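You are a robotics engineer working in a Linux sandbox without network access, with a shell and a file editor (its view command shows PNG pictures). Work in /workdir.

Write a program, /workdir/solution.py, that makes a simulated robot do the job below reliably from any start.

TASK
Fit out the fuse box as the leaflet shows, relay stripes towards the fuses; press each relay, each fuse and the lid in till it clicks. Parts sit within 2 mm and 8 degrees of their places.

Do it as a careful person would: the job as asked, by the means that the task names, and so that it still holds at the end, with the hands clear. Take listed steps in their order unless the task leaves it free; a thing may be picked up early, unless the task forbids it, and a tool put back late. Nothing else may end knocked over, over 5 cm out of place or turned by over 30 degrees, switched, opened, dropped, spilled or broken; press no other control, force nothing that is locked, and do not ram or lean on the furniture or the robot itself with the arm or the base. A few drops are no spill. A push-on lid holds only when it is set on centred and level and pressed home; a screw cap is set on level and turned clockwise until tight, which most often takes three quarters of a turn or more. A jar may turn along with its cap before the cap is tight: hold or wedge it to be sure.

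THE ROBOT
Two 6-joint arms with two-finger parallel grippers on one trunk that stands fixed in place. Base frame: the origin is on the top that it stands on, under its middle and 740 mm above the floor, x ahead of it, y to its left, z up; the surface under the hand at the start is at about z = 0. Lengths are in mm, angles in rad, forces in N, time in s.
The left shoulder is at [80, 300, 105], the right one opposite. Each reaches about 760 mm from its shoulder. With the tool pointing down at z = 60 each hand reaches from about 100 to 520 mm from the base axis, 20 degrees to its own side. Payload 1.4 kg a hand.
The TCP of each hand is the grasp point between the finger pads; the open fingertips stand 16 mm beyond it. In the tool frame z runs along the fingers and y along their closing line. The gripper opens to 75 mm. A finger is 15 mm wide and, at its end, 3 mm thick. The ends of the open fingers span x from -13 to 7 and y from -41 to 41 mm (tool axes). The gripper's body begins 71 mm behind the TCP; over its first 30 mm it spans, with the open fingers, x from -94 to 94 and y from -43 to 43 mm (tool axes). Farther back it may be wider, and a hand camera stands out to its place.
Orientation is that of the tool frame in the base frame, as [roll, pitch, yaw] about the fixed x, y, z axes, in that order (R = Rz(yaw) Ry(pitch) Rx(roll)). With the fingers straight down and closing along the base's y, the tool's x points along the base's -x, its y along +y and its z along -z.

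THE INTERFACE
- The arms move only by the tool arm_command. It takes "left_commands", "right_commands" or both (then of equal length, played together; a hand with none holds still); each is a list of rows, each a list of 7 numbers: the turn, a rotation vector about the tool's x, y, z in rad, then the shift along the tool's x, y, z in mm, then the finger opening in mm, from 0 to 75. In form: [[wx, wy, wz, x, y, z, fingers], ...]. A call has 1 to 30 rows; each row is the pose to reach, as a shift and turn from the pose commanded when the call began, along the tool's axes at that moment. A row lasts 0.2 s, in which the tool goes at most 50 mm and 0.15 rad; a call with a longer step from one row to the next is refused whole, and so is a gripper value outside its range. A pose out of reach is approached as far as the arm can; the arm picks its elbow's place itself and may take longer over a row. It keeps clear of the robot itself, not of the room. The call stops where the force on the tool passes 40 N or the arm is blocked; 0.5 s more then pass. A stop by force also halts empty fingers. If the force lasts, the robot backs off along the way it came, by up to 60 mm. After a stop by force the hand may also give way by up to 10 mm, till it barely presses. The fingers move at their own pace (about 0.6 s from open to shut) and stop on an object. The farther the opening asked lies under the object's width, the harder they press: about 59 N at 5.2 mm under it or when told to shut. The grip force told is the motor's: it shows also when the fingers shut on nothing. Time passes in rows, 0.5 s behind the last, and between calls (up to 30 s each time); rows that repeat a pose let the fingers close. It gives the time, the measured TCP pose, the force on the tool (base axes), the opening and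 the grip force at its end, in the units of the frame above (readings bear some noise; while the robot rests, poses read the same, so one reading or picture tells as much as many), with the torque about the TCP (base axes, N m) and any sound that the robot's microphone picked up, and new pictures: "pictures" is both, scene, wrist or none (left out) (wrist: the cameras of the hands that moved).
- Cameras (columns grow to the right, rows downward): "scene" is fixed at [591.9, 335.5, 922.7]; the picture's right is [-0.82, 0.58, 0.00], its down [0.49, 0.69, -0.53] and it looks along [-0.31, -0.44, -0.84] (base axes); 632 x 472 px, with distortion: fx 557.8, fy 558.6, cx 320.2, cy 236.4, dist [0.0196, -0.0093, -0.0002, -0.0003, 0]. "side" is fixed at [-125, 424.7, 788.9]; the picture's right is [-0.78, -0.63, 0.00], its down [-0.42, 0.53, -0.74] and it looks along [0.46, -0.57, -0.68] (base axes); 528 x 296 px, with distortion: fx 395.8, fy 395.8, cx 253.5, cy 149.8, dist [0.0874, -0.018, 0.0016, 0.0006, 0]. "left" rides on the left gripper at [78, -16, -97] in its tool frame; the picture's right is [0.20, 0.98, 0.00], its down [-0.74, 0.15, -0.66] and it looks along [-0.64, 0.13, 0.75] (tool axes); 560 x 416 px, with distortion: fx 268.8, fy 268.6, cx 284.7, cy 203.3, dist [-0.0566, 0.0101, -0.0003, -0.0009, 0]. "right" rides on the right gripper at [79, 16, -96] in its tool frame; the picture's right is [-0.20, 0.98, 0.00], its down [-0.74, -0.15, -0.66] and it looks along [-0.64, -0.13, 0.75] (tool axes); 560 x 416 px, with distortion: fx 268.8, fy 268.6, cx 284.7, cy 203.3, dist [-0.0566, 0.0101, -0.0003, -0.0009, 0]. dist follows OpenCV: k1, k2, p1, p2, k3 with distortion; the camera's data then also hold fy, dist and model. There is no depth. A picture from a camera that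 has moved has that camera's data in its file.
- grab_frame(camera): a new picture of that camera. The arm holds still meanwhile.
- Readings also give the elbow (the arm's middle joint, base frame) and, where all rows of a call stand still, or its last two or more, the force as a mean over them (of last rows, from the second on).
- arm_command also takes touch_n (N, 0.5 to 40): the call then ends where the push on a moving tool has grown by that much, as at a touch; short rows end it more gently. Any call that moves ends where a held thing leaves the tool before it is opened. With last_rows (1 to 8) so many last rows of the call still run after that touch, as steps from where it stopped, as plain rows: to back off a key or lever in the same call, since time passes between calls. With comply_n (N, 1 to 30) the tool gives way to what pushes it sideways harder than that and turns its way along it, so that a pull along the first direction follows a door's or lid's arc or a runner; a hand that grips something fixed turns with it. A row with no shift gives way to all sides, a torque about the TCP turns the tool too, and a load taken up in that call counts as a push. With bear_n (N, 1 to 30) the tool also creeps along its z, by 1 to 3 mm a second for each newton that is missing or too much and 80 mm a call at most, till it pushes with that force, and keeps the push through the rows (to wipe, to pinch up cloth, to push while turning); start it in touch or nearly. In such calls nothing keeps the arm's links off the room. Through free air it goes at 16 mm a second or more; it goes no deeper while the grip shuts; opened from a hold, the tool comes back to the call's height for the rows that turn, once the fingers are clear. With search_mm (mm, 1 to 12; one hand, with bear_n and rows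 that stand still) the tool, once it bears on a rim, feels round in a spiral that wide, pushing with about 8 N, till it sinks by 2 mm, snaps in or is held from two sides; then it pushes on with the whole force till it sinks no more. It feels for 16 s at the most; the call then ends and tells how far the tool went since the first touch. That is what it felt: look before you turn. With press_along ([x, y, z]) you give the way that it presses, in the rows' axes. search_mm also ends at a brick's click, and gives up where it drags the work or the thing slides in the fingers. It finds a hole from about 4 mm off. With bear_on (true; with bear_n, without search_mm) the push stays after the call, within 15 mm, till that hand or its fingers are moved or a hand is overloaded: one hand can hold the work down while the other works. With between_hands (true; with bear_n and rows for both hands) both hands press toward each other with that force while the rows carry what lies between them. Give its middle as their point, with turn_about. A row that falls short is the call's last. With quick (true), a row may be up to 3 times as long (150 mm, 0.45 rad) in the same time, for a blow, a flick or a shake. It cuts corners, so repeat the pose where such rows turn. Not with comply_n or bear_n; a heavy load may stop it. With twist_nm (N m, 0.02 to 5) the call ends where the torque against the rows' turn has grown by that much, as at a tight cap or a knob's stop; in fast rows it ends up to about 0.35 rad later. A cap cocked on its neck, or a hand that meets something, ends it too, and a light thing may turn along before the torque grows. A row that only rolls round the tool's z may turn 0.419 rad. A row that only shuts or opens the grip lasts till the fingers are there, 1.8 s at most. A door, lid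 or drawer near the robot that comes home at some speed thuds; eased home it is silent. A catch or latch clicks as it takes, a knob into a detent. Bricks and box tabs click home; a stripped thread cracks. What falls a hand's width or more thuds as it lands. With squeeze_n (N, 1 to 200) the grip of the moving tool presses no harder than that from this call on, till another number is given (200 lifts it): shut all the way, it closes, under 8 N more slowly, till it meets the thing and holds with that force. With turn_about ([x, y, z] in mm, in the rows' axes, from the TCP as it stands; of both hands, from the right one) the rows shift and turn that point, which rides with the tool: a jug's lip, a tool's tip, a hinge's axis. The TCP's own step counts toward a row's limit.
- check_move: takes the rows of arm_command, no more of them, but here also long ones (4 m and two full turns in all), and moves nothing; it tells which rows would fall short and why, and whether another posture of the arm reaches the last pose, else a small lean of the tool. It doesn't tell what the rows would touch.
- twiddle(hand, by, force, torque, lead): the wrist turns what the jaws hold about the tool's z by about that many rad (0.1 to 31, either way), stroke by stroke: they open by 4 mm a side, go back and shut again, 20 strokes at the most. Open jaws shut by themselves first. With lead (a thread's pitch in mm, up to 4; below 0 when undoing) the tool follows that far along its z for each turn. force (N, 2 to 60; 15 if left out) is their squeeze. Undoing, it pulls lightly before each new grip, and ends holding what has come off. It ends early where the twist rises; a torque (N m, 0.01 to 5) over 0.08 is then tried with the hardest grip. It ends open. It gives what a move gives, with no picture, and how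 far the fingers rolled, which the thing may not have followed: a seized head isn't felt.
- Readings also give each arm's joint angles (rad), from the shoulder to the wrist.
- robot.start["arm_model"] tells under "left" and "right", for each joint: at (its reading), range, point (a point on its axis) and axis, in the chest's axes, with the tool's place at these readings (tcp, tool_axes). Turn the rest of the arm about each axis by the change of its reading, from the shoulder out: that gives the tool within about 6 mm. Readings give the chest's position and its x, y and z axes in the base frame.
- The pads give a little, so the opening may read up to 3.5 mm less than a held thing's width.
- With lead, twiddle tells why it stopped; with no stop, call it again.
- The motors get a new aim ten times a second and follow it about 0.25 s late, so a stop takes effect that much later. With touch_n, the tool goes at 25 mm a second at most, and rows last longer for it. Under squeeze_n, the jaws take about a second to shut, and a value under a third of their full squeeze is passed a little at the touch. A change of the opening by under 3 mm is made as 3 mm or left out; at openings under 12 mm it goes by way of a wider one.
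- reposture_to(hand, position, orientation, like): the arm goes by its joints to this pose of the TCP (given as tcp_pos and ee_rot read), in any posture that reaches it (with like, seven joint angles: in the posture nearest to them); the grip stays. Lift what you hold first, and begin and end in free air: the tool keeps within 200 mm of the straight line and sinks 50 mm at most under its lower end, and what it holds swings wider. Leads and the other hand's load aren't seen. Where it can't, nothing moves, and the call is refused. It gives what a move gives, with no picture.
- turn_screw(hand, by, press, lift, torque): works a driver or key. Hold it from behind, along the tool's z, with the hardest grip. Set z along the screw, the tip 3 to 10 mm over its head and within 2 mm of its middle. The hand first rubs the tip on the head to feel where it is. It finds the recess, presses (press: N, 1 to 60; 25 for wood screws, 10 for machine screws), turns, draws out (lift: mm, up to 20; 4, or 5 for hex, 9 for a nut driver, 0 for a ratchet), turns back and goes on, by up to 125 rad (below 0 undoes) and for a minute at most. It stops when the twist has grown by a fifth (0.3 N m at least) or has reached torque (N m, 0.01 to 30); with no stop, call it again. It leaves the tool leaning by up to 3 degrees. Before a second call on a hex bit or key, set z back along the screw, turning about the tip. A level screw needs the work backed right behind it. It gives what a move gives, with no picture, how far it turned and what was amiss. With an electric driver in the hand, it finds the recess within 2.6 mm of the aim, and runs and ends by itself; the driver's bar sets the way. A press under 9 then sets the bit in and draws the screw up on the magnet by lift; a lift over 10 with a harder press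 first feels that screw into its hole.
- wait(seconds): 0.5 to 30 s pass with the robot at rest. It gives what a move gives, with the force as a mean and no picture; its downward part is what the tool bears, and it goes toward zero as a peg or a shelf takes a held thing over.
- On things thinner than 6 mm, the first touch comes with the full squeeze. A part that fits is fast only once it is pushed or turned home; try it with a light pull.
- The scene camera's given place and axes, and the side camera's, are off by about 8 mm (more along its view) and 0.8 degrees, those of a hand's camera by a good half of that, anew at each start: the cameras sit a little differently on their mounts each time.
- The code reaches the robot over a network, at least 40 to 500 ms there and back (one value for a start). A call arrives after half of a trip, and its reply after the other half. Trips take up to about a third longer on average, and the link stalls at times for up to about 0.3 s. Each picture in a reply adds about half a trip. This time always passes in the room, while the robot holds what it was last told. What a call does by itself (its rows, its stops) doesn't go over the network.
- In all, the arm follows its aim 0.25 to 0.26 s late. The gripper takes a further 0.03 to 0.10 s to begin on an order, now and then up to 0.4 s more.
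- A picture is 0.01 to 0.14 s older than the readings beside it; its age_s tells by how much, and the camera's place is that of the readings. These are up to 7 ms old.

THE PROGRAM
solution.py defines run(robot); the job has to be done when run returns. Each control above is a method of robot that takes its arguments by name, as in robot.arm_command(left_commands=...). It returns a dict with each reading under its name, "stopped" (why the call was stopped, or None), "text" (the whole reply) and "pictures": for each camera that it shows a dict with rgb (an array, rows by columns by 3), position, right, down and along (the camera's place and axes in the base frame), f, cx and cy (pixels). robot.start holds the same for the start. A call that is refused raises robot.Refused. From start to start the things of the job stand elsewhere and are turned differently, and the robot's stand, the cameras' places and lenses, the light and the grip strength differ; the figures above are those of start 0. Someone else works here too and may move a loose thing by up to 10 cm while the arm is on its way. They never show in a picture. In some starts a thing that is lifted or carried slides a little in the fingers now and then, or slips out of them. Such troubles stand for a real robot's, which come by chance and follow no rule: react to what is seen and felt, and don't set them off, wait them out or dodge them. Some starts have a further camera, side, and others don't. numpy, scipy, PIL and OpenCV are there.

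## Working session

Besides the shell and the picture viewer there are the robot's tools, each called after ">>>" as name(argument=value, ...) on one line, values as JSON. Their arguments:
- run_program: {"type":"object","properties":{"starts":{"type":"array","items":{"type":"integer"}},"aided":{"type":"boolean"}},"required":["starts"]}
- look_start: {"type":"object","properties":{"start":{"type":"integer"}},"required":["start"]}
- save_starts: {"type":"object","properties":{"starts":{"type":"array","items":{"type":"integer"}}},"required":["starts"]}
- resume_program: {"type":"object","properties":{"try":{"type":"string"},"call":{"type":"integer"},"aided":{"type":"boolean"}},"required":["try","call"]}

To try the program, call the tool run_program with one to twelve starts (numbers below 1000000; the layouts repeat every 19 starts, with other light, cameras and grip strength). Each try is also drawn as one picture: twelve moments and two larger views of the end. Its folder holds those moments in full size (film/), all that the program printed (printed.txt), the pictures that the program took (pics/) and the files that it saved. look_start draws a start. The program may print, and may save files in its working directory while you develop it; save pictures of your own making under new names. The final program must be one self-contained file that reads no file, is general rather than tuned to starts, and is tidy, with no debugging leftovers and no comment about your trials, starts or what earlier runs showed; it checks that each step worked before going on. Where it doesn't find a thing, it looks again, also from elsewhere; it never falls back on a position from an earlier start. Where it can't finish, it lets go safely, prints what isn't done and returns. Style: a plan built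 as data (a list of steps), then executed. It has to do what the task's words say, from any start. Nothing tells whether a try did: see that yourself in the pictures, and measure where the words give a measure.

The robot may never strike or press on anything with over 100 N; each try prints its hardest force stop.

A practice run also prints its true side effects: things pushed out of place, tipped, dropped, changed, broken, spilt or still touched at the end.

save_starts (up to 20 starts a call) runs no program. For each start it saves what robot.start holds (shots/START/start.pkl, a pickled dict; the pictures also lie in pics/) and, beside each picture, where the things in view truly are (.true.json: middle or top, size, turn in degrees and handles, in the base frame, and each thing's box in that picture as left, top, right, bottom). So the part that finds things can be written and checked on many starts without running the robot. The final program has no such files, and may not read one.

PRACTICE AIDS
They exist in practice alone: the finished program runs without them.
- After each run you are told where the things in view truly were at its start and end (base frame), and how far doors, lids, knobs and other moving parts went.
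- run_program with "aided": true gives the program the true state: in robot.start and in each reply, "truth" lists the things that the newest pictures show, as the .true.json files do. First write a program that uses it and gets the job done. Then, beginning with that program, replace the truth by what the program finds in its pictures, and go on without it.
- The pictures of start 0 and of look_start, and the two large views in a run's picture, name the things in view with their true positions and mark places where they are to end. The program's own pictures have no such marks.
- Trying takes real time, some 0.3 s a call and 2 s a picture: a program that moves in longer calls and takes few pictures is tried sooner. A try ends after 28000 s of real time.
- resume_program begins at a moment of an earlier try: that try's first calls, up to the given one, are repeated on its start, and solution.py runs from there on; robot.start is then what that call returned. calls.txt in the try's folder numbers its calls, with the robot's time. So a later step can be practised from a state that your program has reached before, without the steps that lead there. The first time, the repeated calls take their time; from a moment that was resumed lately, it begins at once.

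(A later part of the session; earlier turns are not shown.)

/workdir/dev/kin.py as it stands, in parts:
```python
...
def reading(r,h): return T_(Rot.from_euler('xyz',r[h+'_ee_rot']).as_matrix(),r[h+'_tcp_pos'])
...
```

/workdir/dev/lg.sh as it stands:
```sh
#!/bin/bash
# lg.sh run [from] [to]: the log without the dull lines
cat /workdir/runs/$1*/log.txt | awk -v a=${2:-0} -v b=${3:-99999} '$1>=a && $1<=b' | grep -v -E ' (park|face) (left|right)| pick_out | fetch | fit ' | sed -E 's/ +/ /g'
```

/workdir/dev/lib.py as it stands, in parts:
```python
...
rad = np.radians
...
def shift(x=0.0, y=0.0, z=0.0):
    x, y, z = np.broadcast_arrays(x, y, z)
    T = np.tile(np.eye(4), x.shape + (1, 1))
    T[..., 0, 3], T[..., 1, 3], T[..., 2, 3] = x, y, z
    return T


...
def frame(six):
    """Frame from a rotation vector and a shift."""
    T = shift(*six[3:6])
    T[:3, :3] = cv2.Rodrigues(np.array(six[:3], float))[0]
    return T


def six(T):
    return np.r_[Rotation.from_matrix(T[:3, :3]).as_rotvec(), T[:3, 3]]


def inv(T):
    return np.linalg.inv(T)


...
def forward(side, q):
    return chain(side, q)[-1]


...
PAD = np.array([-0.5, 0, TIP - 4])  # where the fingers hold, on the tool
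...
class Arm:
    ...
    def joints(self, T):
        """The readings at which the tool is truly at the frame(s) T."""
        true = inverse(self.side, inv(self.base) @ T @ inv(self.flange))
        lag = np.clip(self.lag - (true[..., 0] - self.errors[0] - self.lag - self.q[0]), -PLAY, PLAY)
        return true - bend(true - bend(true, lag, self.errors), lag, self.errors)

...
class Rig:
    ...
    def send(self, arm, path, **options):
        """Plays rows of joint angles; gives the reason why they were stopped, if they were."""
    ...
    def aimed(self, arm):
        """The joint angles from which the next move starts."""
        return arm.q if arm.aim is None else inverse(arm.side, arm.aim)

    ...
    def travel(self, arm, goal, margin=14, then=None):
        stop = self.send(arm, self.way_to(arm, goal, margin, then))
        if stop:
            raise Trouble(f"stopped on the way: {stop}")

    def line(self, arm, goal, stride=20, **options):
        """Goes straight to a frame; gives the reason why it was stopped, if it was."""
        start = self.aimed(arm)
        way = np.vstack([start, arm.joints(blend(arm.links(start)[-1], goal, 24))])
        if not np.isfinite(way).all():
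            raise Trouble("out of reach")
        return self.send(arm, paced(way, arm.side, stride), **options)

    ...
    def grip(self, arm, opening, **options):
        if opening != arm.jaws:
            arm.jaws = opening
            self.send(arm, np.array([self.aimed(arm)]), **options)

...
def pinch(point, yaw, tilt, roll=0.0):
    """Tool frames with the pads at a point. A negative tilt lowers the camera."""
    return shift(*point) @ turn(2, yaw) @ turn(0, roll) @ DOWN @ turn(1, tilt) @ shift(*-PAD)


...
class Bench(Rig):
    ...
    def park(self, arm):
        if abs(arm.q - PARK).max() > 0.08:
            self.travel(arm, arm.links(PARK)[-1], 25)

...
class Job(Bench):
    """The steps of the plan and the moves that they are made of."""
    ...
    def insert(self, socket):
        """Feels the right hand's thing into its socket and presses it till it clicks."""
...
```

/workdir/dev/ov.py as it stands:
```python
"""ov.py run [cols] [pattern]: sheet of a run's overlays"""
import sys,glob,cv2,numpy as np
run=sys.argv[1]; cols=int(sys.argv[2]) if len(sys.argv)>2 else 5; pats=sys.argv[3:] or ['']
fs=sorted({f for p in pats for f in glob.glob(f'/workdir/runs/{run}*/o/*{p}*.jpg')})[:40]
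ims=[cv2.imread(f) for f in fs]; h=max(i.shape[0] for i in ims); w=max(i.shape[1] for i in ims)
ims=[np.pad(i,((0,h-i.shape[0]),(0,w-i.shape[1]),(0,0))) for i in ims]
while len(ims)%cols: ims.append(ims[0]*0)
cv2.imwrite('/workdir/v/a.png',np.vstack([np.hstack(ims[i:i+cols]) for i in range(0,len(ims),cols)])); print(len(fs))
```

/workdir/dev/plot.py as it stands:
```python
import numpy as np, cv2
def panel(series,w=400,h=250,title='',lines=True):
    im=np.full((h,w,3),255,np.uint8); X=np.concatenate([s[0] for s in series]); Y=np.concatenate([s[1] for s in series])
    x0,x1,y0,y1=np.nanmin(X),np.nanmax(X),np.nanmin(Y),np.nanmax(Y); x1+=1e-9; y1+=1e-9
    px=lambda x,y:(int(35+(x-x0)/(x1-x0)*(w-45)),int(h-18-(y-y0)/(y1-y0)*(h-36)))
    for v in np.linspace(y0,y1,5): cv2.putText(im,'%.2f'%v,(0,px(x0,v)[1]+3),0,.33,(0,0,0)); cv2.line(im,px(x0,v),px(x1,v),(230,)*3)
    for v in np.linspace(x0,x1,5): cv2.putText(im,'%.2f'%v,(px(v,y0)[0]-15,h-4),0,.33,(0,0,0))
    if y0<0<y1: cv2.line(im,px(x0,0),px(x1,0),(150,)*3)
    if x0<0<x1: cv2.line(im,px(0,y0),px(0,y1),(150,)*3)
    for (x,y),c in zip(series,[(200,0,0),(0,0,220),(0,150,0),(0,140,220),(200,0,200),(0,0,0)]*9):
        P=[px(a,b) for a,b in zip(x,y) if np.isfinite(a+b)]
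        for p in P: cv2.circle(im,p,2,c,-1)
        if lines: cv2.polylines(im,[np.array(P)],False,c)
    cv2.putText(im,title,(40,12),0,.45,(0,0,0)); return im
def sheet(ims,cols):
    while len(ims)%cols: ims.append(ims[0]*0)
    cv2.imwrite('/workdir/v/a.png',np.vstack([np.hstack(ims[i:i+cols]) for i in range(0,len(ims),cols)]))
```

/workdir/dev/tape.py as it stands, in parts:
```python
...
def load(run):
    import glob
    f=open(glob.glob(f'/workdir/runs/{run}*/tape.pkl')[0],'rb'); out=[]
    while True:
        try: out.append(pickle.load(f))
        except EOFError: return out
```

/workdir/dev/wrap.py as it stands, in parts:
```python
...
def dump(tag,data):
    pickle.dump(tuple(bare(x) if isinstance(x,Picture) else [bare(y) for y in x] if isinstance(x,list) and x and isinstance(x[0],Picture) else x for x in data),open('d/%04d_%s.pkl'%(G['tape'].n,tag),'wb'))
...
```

```bash
cd /workdir; grep -h -B6 -m1 '!! arm_command stopped: s' runs/025_start0/log.txt | sed -E 's/ +/ /g' | cut -c1-200; for s in 1 2 3; do echo == $s; dev/lg.sh 025_start$s | awk '/hover right/{p=1} p' | grep -v -E 'sight|->|hover' | head -14 | cut -c1-150; done
```

```text
 125 266.2 at [-0.6 1.9 -4.2] deg [ 0.1 0.1 -0.1] cmd [-0.8 1.4 -6. ] rows 1 F [0.5 1.1 1.6] 
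 125 266.2 press right
 126 268.7 !! arm_command stopped: None heard: snap
 126 268.7 at [ -0.3 1.9 -14.3] deg [1.5 1.1 0.1] cmd [-0.4 1.6 -6. ] rows 8 F [-1.4 -0.5 18.8] 25.0
 126 268.7 -> True
 126 268.7 let_go right [ 0. 0. 0. -93. 30. 0.]
 128 271.1 !! arm_command stopped: stopped in row 1 (right hand): the force on the tool passed its limit at 40 N (the readings are from after the stop); the commanded pose is now the measured one hear
== 1
 106 194.1 held grey play 3 moved [ 0.2 -0.8 -0.1 -0.1 0. 0.5] share 0.78 at [ 451.6 -145.2 118.3] true grey relay [ 452. -147. 114.]
 107 195.6 at [ 1.4 -0.1 4.7] deg [-0. -0.5 0.3] cmd [ 0.4 -1.3 7. ] rows 3 F [4.7 1.8 0.5] 
 108 195.6 held grey play 3 moved [ 0.6 -1.1 0.1 0.1 -0.1 -0.7] share 0.69 at [ 450.4 -144.7 79.4] true grey relay [ 451. -148. 74.]
 109 196.7 at [1.5 0.1 4.8] deg [-0.1 -0.1 0.2] cmd [ 0.3 -0.9 4. ] rows 1 F [-4.9 -1.6 -2. ] 
 110 197.5 at [1. 1.3 2.9] deg [-0. -0.3 0.1] cmd [-0.7 -0.7 3.5] rows 1 F [-2.9 -0.1 0.2] 
 111 198.4 at [-0.3 -1.1 3.2] deg [-0.1 -0.2 0.3] cmd [-1.1 -1.7 4.1] rows 1 F [-2.8 -1.5 -1.4] 
 112 199.8 at [-0.6 -1.1 -2.1] deg [-0.1 -0. 0.3] cmd [-1.1 -1.7 -6. ] rows 4 F [ 2.7 -0.1 4.2] 
 113 204.0 at [-0.9 1.2 -3.2] deg [-0.1 -0.1 -0.3] cmd [-2.6 2.7 -5.6] rows 18 F [0. 0.3 2. ] 
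 114 205.2 at [-0.2 -0.9 -3.5] deg [-0. -0.1 0. ] cmd [-1.2 -1.4 -6. ] rows 3 F [-0.8 -0.6 1.4] 
 114 205.2 press right
 115 207.4 at [ -0.1 -0.9 -12.2] deg [-0.6 1.9 -0.2] cmd [-1.2 -1.4 -6. ] rows 8 F [ 1.7 -1. 16.4] 25.0
 116 209.7 at [ -0.4 -1. -13.4] deg [-0.9 2.9 -0.1] cmd [ -0.2 -0.8 -12.2] rows 8 F [ 0.5 -1.8 23.7] 25.0
 117 210.9 !! arm_command stopped: None heard: snap
 117 210.9 at [ -0.5 -1.1 -13.3] deg [-0.6 1.8 -0.3] cmd [-0.5 -0.5 9.6] rows 3 F [ 0.5 -2. 11.2] 
== 2
 108 216.4 held grey play 3 moved [ 0.2 0.5 0.2 0.2 0.3 -0. ] share 0.82 at [250.7 1.6 117.6] true grey relay [248. 2. 114.]
 109 218.1 at [-0.7 -0.3 7.1] deg [-0.1 0.3 -0.1] cmd [ 0.9 -0.2 7. ] rows 3 F [1. 2.6 0.9] 
 110 218.1 held grey play 3 moved [-0.2 0.6 -0. 0.1 -0. -0.1] share 0.82 at [250.9 1. 81.4] true grey relay [248. 2. 77.]
 111 219.4 at [-1.1 -0.1 3.6] deg [-0.1 0.3 0.3] cmd [-0.4 0.1 4. ] rows 1 F [-1.6 -6.2 -2.9] 
 112 220.3 at [-1.2 0.2 3.6] deg [-0.1 0.4 0.2] cmd [0.2 0.1 4.2] rows 1 F [0.2 0.5 0. ] 
 113 221.2 at [-0.3 -0.1 3.7] deg [-0.1 0.4 0.2] cmd [ 1.3 -0.2 4.4] rows 1 F [ 0.1 -1.4 -1.1] 
 114 222.7 at [-0.2 -0.2 -2.7] deg [0. 0.4 0.2] cmd [ 1.4 -0.2 -6. ] rows 4 F [-0.2 1.5 2.1] 
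 115 227.0 at [-1.1 0. -3.2] deg [0.2 0.3 0.1] cmd [-0.1 2.2 -6.2] rows 18 F [ 0. -3. 1.2] 
 116 227.9 at [-0.1 -0.2 -2.7] deg [0.2 0.3 0.1] cmd [ 1.3 -0.2 -6. ] rows 1 F [-0.5 0.4 2.2] 
 117 232.2 at [ 1.4 -0.5 -3.2] deg [0. 0.3 0. ] cmd [ 4.1 2.6 -6.2] rows 18 F [-2.4 -1.2 0.9] 
 118 233.4 at [-0.5 -0.1 -3.3] deg [0. 0.3 0.3] cmd [ 1.2 -0.1 -6. ] rows 2 F [0.7 3.3 3.2] 
 119 238.9 at [-1.7 -0.1 -3.1] deg [ 0.6 -0.1 0.3] cmd [-2.5 -3.4 -6.2] rows 24 F [2.1 2.1 2.8] 
 120 240.0 at [ 1. -0.7 -3.4] deg [ 0.5 -0.1 0.1] cmd [ 2.3 -0.4 -6. ] rows 2 F [-3.2 -2.1 -0.4] 
 120 240.0 press right
== 3
 152 292.2 held grey play 3 moved [ 0.3 -0.5 -0.2 -0.1 0.1 -0.1] share 0.77 at [337.6 51.3 119.2] true grey relay [340. 49. 115.]
 153 293.8 at [-0. -0.5 6.9] deg [-0.2 0.1 0. ] cmd [-1. -1.4 7. ] rows 3 F [-1.9 -3. -0.1] 
 154 293.8 held grey play 3 moved [ 0.1 -0.9 0.2 -0.2 0.2 0.5] share 0.71 at [336.7 54. 80.3] true grey relay [339. 52. 76.]
 155 295.2 at [-0.5 -0.6 5.2] deg [-0.2 0.3 0.1] cmd [-0.2 -0.3 4. ] rows 1 F [3.8 3.5 0.8] 
 156 296.1 at [-0.2 -0.5 4.8] deg [-0.2 0.2 0.1] cmd [-0.2 -0.2 3.3] rows 1 F [ 0.9 -0.2 -0.8] 
 157 297.0 at [-0.1 -0.3 4.4] deg [-0.2 0.2 0.1] cmd [0.1 0.3 2.8] rows 1 F [ 0. -0.5 0.2] 
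 158 298.4 at [-0.3 -0.3 -1.4] deg [-0.3 0.2 0.1] cmd [ 0.1 0.3 -6. ] rows 4 F [2.1 2. 4. ] 
 159 302.8 at [ 0.1 1.5 -1.4] deg [-0.1 0.2 0.1] cmd [-0.5 2.8 -4.9] rows 18 F [-1.8 -1.9 -1.2] 
 160 303.8 at [-0.5 1.1 -0.9] deg [0.2 0.4 0. ] cmd [ 0.4 0.8 -6. ] rows 1 F [5.6 6.2 4.8] 
 161 308.1 at [ 1.6 3.5 -1.5] deg [ 0.2 0.3 -0.1] cmd [ 2.8 4.7 -4.9] rows 18 F [-2.9 -1.3 -1.6] 
 162 309.4 at [-0.8 0.9 -1.6] deg [0.2 0.3 0.3] cmd [-0.7 -0.8 -6. ] rows 3 F [-1.1 -1.6 -0.1] 
 163 314.9 at [-2.5 0.9 -1.3] deg [0.5 0.3 0.2] cmd [-3.2 -4.3 -4.9] rows 24 F [2.4 0.4 1.3] 
 164 316.3 at [-0.9 2.4 -1.2] deg [0.6 0.4 0.1] cmd [ 0.3 0.6 -6. ] rows 4 F [1.1 1. 1.2] 
 164 316.3 press right
```

```bash
cd /workdir; dev/lg.sh 025_start2 120 125 | cut -c1-150;  dev/lg.sh 025_start3 164 168 | cut -c1-150; dev/lg.sh 025_start3 50 152 | cut -c1-140 | grep -v -E 'part <|^ ?[0-9]+ [0-9.]+ ->' | head -50;  python3 dev/ov.py 025_start3 6 offer held3
```

```text
 120 240.0 at [ 1. -0.7 -3.4] deg [ 0.5 -0.1 0.1] cmd [ 2.3 -0.4 -6. ] rows 2 F [-3.2 -2.1 -0.4] 
 120 240.0 press right
 121 242.3 at [ 0.8 -1.1 -9.3] deg [ 2.1 -0.3 0.6] cmd [ 2.5 -0.4 -6. ] rows 8 F [-2.5 -0.1 18.3] 25.0
 122 244.6 at [ 0.4 -1.1 -10.2] deg [ 3. -0.4 0.5] cmd [ 0.8 -1.1 -9.3] rows 8 F [-2.7 -1.8 25. ] 25.0
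 122 244.6 -> False
 123 245.9 at [ 0.2 -0.9 -9.2] deg [ 2.1 -0.2 0.7] cmd [-0.1 -0.9 12.8] rows 3 F [-5.5 -6.7 9. ] 
 124 247.2 at [ 0.2 -0.7 -7.9] deg [0.5 0.4 0.5] cmd [-0.4 -0.8 34.8] rows 3 F [-2.4 -5.2 -1.6] 
 125 248.5 at [ 0.5 1.5 10. ] deg [-0.1 0.5 0.4] cmd [-1.1 -0.6 55.4] rows 3 F [-0.4 0.2 -3.3] 
 164 316.3 at [-0.9 2.4 -1.2] deg [0.6 0.4 0.1] cmd [ 0.3 0.6 -6. ] rows 4 F [1.1 1. 1.2] 
 164 316.3 press right
 165 318.6 at [-1.2 1.8 -3.6] deg [ 2. 2.7 -0.1] cmd [ 0.3 0.6 -6. ] rows 8 F [-0.8 -1.1 16.6] 25.0
 166 320.9 at [-1.2 1.7 -4.7] deg [ 2.6 3.7 -0.4] cmd [-1.2 1.8 -3.6] rows 8 F [-2.9 -4. 23.4] 25.0
 166 320.9 -> False
 167 322.2 at [-1.1 2.3 -3.4] deg [ 1.9 2.7 -0.4] cmd [-1.1 1.7 18.3] rows 3 F [-5. -6.7 11.3] 
 168 323.5 at [-1.2 2.9 -2.3] deg [ 0.9 1.4 -0.5] cmd [-0.4 2.5 39.8] rows 3 F [-3.8 -3.7 4.6] 
 51 104.3 view_box left pic 64
 54 114.5 view_box left pic 24
 56 118.0 view_box left pic 24
 59 125.4 view_box left pic 24
 61 130.0 view_box left pic 24
 61 130.0 look_around left False
 63 134.3 TROUBLE no place to look from
 70 143.2 take_stock list22
 71 152.8 === STEP 1 relay 1, grey
 71 152.8 inspect <grey [388. 270.1 32.4] z[-0. 0. 1.] fit0.74>
 74 157.7 pick <grey [386.7 272.7 32.7] z[-0. 0. 1.] fit0.86> <grip left w28 o42 ready0 s6.6>
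 76 162.0 follow moved [0. 0. 0.5 0.4 1.8 0.1] <grey [388.5 272.3 32.8] z[-0. -0. 1.] fit0.86> true grey relay [387. 272. 28.]
 80 166.9 shut left <grey [388.5 272.3 32.8] z[-0. -0. 1.] fit0.86> [ 0. -0. -89. 388.5 272.3 19.8] 28.00
 83 169.9 held grey play 3 moved [-0.1 -0.4 -0.1 -0.6 0.2 -0.2] share 0.72 at [386.2 271.7 84.1] true grey relay [385. 272. 78.]
 83 169.9 lay_down left
 88 181.9 inspect <grey [181.9 136.4 14. ] z[-1. 0. 0.] fit1.00>
 92 185.7 pick <grey [175.7 138.5 23.4] z[0. 0. 1.] fit0.53> <grip left w28 o42 ready0 s7.0>
 95 196.5 follow moved [-0. -0. 0.9 7.7 0.6 -0.1] <grey [168. 138. 23.3] z[0. 0. 1.] fit0.53> true grey relay [185. 139. 14.]
 98 200.4 shut left <grey [168. 138. 23.3] z[0. 0. 1.] fit0.53> [ 0. 0. 179.9 168. 138. 10.3] 28.00
 101 203.9 held grey play 3 moved [-0. -0.4 -0.3 -0.3 -0.6 -0.3] share 0.21 at [168.1 137.4 79.3] true grey relay [185. 139. 69.]
 101 203.9 held grey play 9 moved [ 0.1 1.2 0. 0.5 -0.2 9.2] share 0.51 at [173.7 137.8 71.5] true grey relay [185. 139. 69.]
 101 203.9 lay_down left
 106 212.9 inspect <grey [173. 102.6 14. ] z[0.5 0.9 0. ] fit1.00>
 112 231.8 inspect <grey [160.8 82.5 14. ] z[-0.5 -0.8 0. ] fit0.90>
 117 237.3 pick <grey [161.8 83. 13.7] z[-0.5 -0.9 0. ] fit0.54> <grip left w28 o42 ready1 s6.0>
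 120 242.0 follow moved [-2.3 0. 0. -0.2 -1.9 0.8] <grey [162.7 81.6 13.5] z[-0.5 -0.9 0. ] fit0.54> true grey relay [165. 89. 14.]
 123 246.2 shut left <grey [162.7 81.6 13.5] z[-0.5 -0.9 0. ] fit0.54> [ 46.8 -80.9 46.8 169.1 92.9 13.5] 28.00
 126 249.1 held grey play 3 moved [-0.4 -0.1 -0.3 -0.7 -0.1 0.3] share 0.86 at [161.5 82.3 67.8] true grey relay [164. 90. 68.]
 126 249.1 hand_over [ 0. 0. 0. -93. 30. 0.]
 126 249.1 offer [ 0. 0. 0. -93. 30. 0.]
 129 253.1 held grey play 3 moved [ 0.1 -0.1 0. -0.1 0.3 0.1] share 0.76 at [203.1 5.7 117.5] true grey relay [205. 12. 114.]
 133 260.4 offered moved [-0.4 0.2 0.1 -2.1 1.7 0.1] share 0.78 [-0.53, 0.53, -0.56, -0.55]
 138 271.2 held grey play 3 moved [ 0.1 0.1 -0.3 0.1 0.1 -0.1] share 0.78 at [ 423.6 -126.9 79.8] true grey relay [ 423. -121. 77.]
 142 276.1 offered moved [-0.2 -0.1 0.3 2.1 -1.6 -3.1] share 0.91 [0.74, -0.79, -0.8, -0.74]
 144 279.1 shut right <grey [-8.5 0.3 12.4] z[-0.9 0. 0.4] fit1.00> [ -3.4 -89.6 148.9 423. -111.8 73.6] 28.00
 150 287.7 held grey play 3 moved [-0. 0.1 0.2 -1.1 -0.1 -0.8] share 0.87 at [ 422.5 -124.7 79.5] true grey relay [ 423. -121. 77.]
 150 287.7 insert [ 0. 0. 0. -93. 30. 0.]
 150 287.7 hover right [ 0. 0. 0. -93. 30. 0.]
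 151 292.2 sight right [ 0. 0. 0. -93. 30. 0.]
 152 292.2 held grey play 3 moved [ 0.3 -0.5 -0.2 -0.1 0.1 -0.1] share 0.77 at [337.6 51.3 119.2] true grey relay [340. 49. 115.]
20
```

View /workdir/v/a.png

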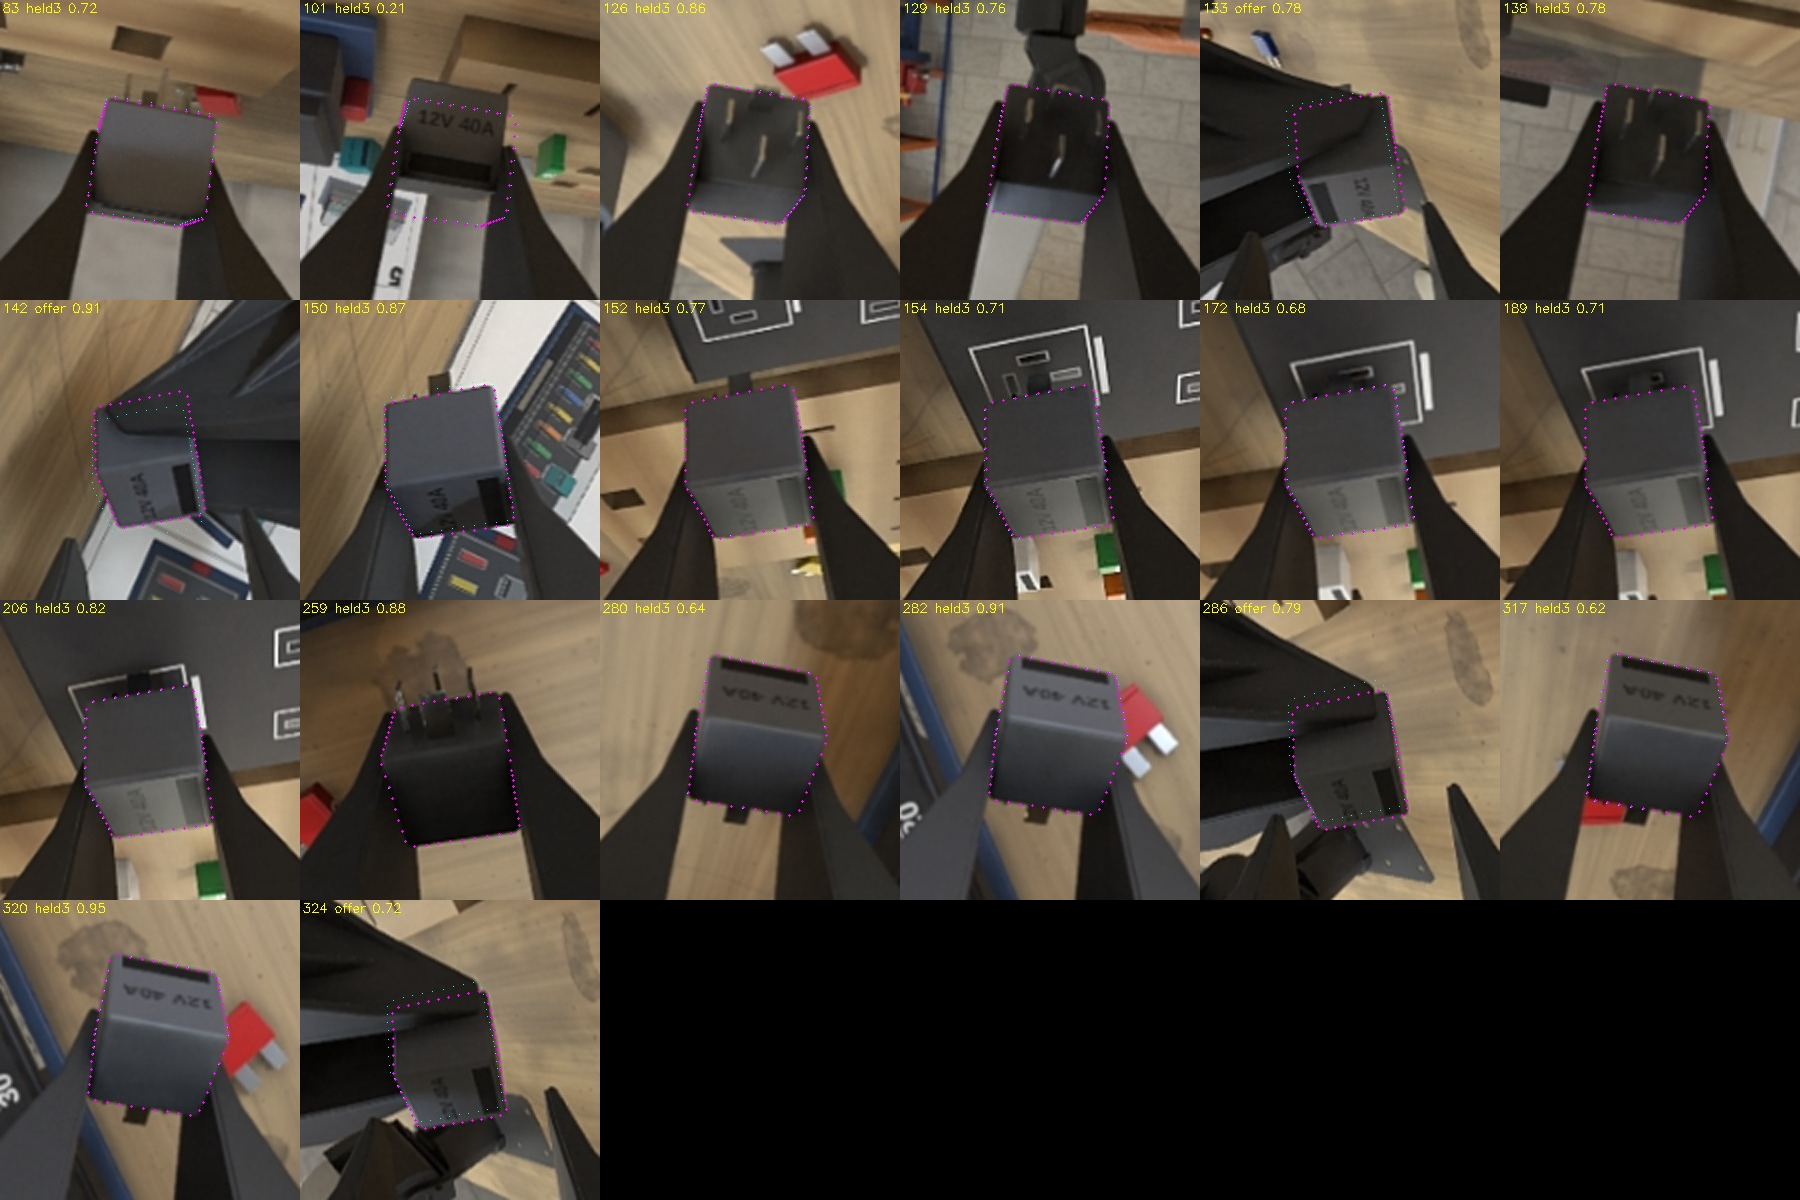

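```bash
cd /workdir; cat > solution.py <<'EOF'
import sys,pickle,os
sys.path.insert(0,'/workdir/dev')
from lib import *
def run(robot):
    job=Job(robot); L,R=job.arms; out=[]
    job.park(L); job.grip(R,0)
    def go(tag,path,**k):
        stop=job.send(R,np.array(path),**k); r=job.reply; out.append((tag,np.array(path),R.q.copy(),R.force,np.array(r['right_moment']),stop))
        if stop: R.aim=R.reading.copy()
    rng=np.random.default_rng(1)
    c=(310,-190) if 'start0' in os.getcwd() else (356,-124)
    for k,(yaw,tilt) in enumerate(((0,-12),(1.5,-25),(-1.4,5))):
        job.travel(R,pinch((*c,110),yaw,rad(tilt)),5)
        T=pinch((*c,54),yaw,rad(tilt)); job.line(R,shift(z=10)@T)
        for i in range(16):
            d=rng.uniform(6,26); q=R.joints(shift(*rng.normal(0,3,2),-d)@T@shift(*PAD)@frame([*rng.normal(0,.03,3),0,0,0])@shift(*-PAD))
            go(('press',k),list(np.linspace(job.aimed(R),q,4)[1:])+[q]*3)
        job.line(R,shift(z=60)@T)
    pickle.dump(out,open('probe.pkl','wb'))
EOF
```

```text
(no output)
```

>>> run_program(starts=[0,1])

```text
start 0: the program ran to its end; ended at 131 s after 62 calls; force stops 0; side effects: none; picture: runs/027_start0/film.png
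truly, at the start (base frame, mm): fuse box middle [310.0, -190.0, 25.0], turned -90.0 degrees; red fuse middle [410.0, -51.0, 4.0], turned 2.0 degrees; yellow fuse middle [129.0, -90.0, 4.0], turned -120.0 degrees; green fuse middle [501.0, 72.0, 4.0], turned 76.0 degrees; blue fuse middle [202.0, -164.0, 4.0], turned 39.0 degrees; yellow fuse middle [358.0, 224.0, 4.0], turned -18.0 degrees; orange fuse middle [324.0, 112.0, 24.0], turned 90.0 degrees; green fuse middle [324.0, 67.0, 24.0], turned 90.0 degrees; red fuse middle [466.0, -32.0, 4.0], turned -165.0 degrees; grey relay middle [387.0, 122.0, 28.0], turned 90.0 degrees; white relay middle [387.0, 58.0, 28.0], turned 90.0 degrees; grey relay middle [449.0, -119.0, 14.0], turned -157.0 degrees; teal relay middle [282.0, 202.0, 14.0], turned 19.0 degrees; clear lid middle [309.0, -490.0, 40.0], turned 156.0 degrees; lid board middle [356.0, -443.0, 5.0], turned -90.0 degrees; black plug middle [327.0, 467.0, 8.0], turned 0.0 degrees
truly, at the end (base frame, mm): fuse box middle [310.0, -190.0, 25.0], turned -90.0 degrees; red fuse middle [410.0, -51.0, 4.0], turned 2.0 degrees; yellow fuse middle [129.0, -90.0, 4.0], turned -120.0 degrees; green fuse middle [501.0, 72.0, 4.0], turned 76.0 degrees; blue fuse middle [202.0, -164.0, 4.0], turned 39.0 degrees; yellow fuse middle [358.0, 224.0, 4.0], turned -18.0 degrees; orange fuse middle [324.0, 112.0, 24.0], turned 90.0 degrees; green fuse middle [324.0, 67.0, 24.0], turned 90.0 degrees; red fuse middle [466.0, -32.0, 4.0], turned -165.0 degrees; grey relay middle [387.0, 122.0, 28.0], turned 90.0 degrees; white relay middle [387.0, 58.0, 28.0], turned 90.0 degrees; grey relay middle [449.0, -119.0, 14.0], turned -157.0 degrees; teal relay middle [282.0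, 202.0, 14.0], turned 19.0 degrees; clear lid middle [309.0, -490.0, 40.0], turned 156.0 degrees; lid board middle [356.0, -443.0, 5.0], turned -90.0 degrees; fuse and relay board middle [355.0, 90.0, 10.0], turned -90.0 degrees

start 1: the program ran to its end; ended at 113 s after 61 calls; force stops 0; side effects: none; picture: runs/027_start1/film.png
truly, at the start (base frame, mm): fuse box middle [356.0, -124.0, 25.0], turned -174.0 degrees; red fuse middle [120.0, 232.0, 4.0], turned 155.0 degrees; yellow fuse middle [407.0, 27.0, 4.0], turned -86.0 degrees; green fuse middle [531.0, 89.0, 4.0], turned 135.0 degrees; yellow fuse middle [187.0, 36.0, 4.0], turned 97.0 degrees; orange fuse middle [324.0, 163.0, 24.0], turned 90.0 degrees; green fuse middle [324.0, 118.0, 24.0], turned 90.0 degrees; red fuse middle [445.0, 295.0, 4.0], turned -106.0 degrees; grey relay middle [387.0, 172.0, 28.0], turned 90.0 degrees; white relay middle [387.0, 108.0, 28.0], turned 90.0 degrees; grey relay middle [517.0, 205.0, 14.0], turned -123.0 degrees; teal relay middle [338.0, 296.0, 14.0], turned -61.0 degrees; clear lid middle [309.0, -408.0, 40.0], turned 153.0 degrees; lid board middle [306.0, -383.0, 5.0], turned -102.0 degrees; fuse and relay board middle [355.0, 140.0, 10.0], turned -90.0 degrees; red plug middle [257.0, 472.0, 8.0], turned 0.0 degrees
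truly, at the end (base frame, mm): fuse box middle [356.0, -124.0, 25.0], turned -174.0 degrees; red fuse middle [120.0, 232.0, 4.0], turned 155.0 degrees; yellow fuse middle [407.0, 27.0, 4.0], turned -86.0 degrees; green fuse middle [531.0, 89.0, 4.0], turned 135.0 degrees; blue fuse middle [214.0, 167.0, 4.0], turned 96.0 degrees; yellow fuse middle [187.0, 36.0, 4.0], turned 97.0 degrees; orange fuse middle [324.0, 163.0, 24.0], turned 90.0 degrees; green fuse middle [324.0, 118.0, 24.0], turned 90.0 degrees; red fuse middle [445.0, 295.0, 4.0], turned -106.0 degrees; grey relay middle [387.0, 172.0, 28.0], turned 90.0 degrees; white relay middle [387.0, 108.0, 28.0], turned 90.0 degrees; grey relay middle [517.0, 205.0, 14.0], turned -123.0 degrees; teal relay middle [338.0, 296.0, 14.0], turned -61.0 degrees; clear lid middle [309.0, -408.0, 40.0], turned 153.0 degrees; fuse box leaflet middle [627.0, -162.0, 133.0], turned -90.0 degrees; lid board middle [306.0, -383.0, 5.0], turned -102.0 degrees
```

```bash
cd /workdir/dev; cat > t_k.py <<'EOF'
import pickle,numpy as np
from lib import *
from plot import *
np.set_printoptions(precision=2,suppress=True,linewidth=200)
D=[pickle.load(open(f'/workdir/runs/027_start{s}/probe.pkl','rb')) for s in (0,1)]
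def jac(q):
    T=forward(1,q); J=[]
    for j in range(6):
        U=forward(1,q+1e-5*np.eye(6)[j]); J.append(np.r_[(U[:3,3]-T[:3,3])/1e-2,six(U@inv(T))[:3]/1e-5])
    return np.array(J).T
ims=[]
XY=[(np.array([x[2]-x[1][-1] for x in d if not x[5]]),np.array([jac(x[2]).T@np.r_[x[3],x[4]] for x in d if not x[5]])) for d in D]
for j in range(6):
    print(j,[(np.polyfit(X[:,j],Y[:,j],1),np.corrcoef(X[:,j],Y[:,j])[0,1].round(2)) for X,Y in XY]); ims.append(panel([(np.degrees(X[:,j]),Y[:,j]) for X,Y in XY],lines=False,title='j%d'%(j+1)))
sheet(ims,3)
EOF
python3 t_k.py
```

```text
0 [(array([50.66, -0.11]), np.float64(0.83)), (array([57.23, -0.09]), np.float64(0.79))]
1 [(array([68.97, -0.27]), np.float64(0.89)), (array([76.13,  0.  ]), np.float64(0.82))]
2 [(array([80.04,  0.07]), np.float64(0.94)), (array([80.21, -0.03]), np.float64(0.91))]
3 [(array([7.34, 0.14]), np.float64(0.43)), (array([-3.61,  0.45]), np.float64(-0.16))]
4 [(array([ 7.2 , -0.05]), np.float64(0.5)), (array([ 3.23, -0.08]), np.float64(0.28))]
5 [(array([ 8.65, -0.01]), np.float64(0.81)), (array([6.65, 0.  ]), np.float64(0.68))]
```

View /workdir/v/a.png

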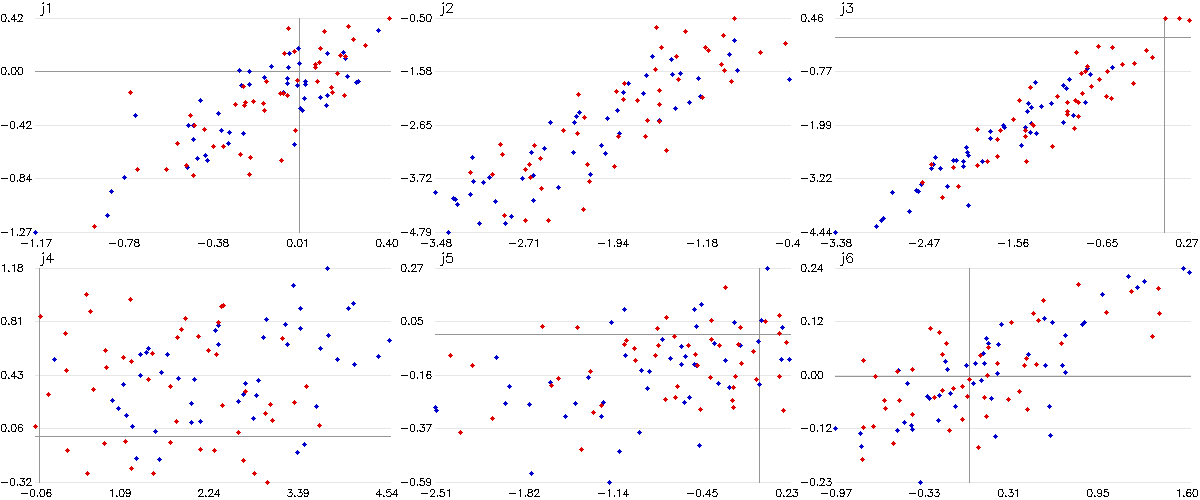

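```bash
cd /workdir; ls; ls src dev runs | head -120; wc -l src/*.py
```

```text
dev
dump.py
mont.py
pics
runs
shots
solution.py
src
start0
states
t.py
t2.py
t2b.py
t3.py
t4.py
v
dev:
__pycache__
boxv.py
build.sh
cam.py
collect.py
crop.py
dat.py
drv.py
ed.py
exp.py
fake.py
fing.py
fit_fingers.py
kin.py
lay.py
lg.sh
lib.py
marks.py
ov.py
plot.py
selfc.py
sheet.py
sol_wrap.py
t_fr.py
t_fr2.py
t_k.py
t_self.py
tape.py
truth.py
wrap.py

runs:
002_start7
003_start0
004_start0
005_start3
005_start4
006_start0
007_start3
008_start3
009_start3
010_start3
011_start3
012_start3
013_start3
014_start3
015_start3
016_start3
017_start3
018_start0
018_start1
018_start2
018_start5
018_start6
018_start9
019_start0
019_start1
020_start0
020_start1
021_start0
022_start0
022_start1
023_start0
024_start0
025_start0
025_start1
025_start2
025_start3
026_start0
026_start1
027_start0
027_start1

src:
a_geo.py
b_facts.py
c_sight.py
c_thing.py
d_arm.py
e_room.py
f_rig.py
g_scene.py
h_plan.py
i_bench.py
j_job.py
  144 src/a_geo.py
   29 src/b_facts.py
  270 src/c_sight.py
  192 src/c_thing.py
  128 src/d_arm.py
  161 src/e_room.py
  206 src/f_rig.py
  161 src/g_scene.py
  130 src/h_plan.py
  237 src/i_bench.py
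  345 src/j_job.py
 2003 total
```

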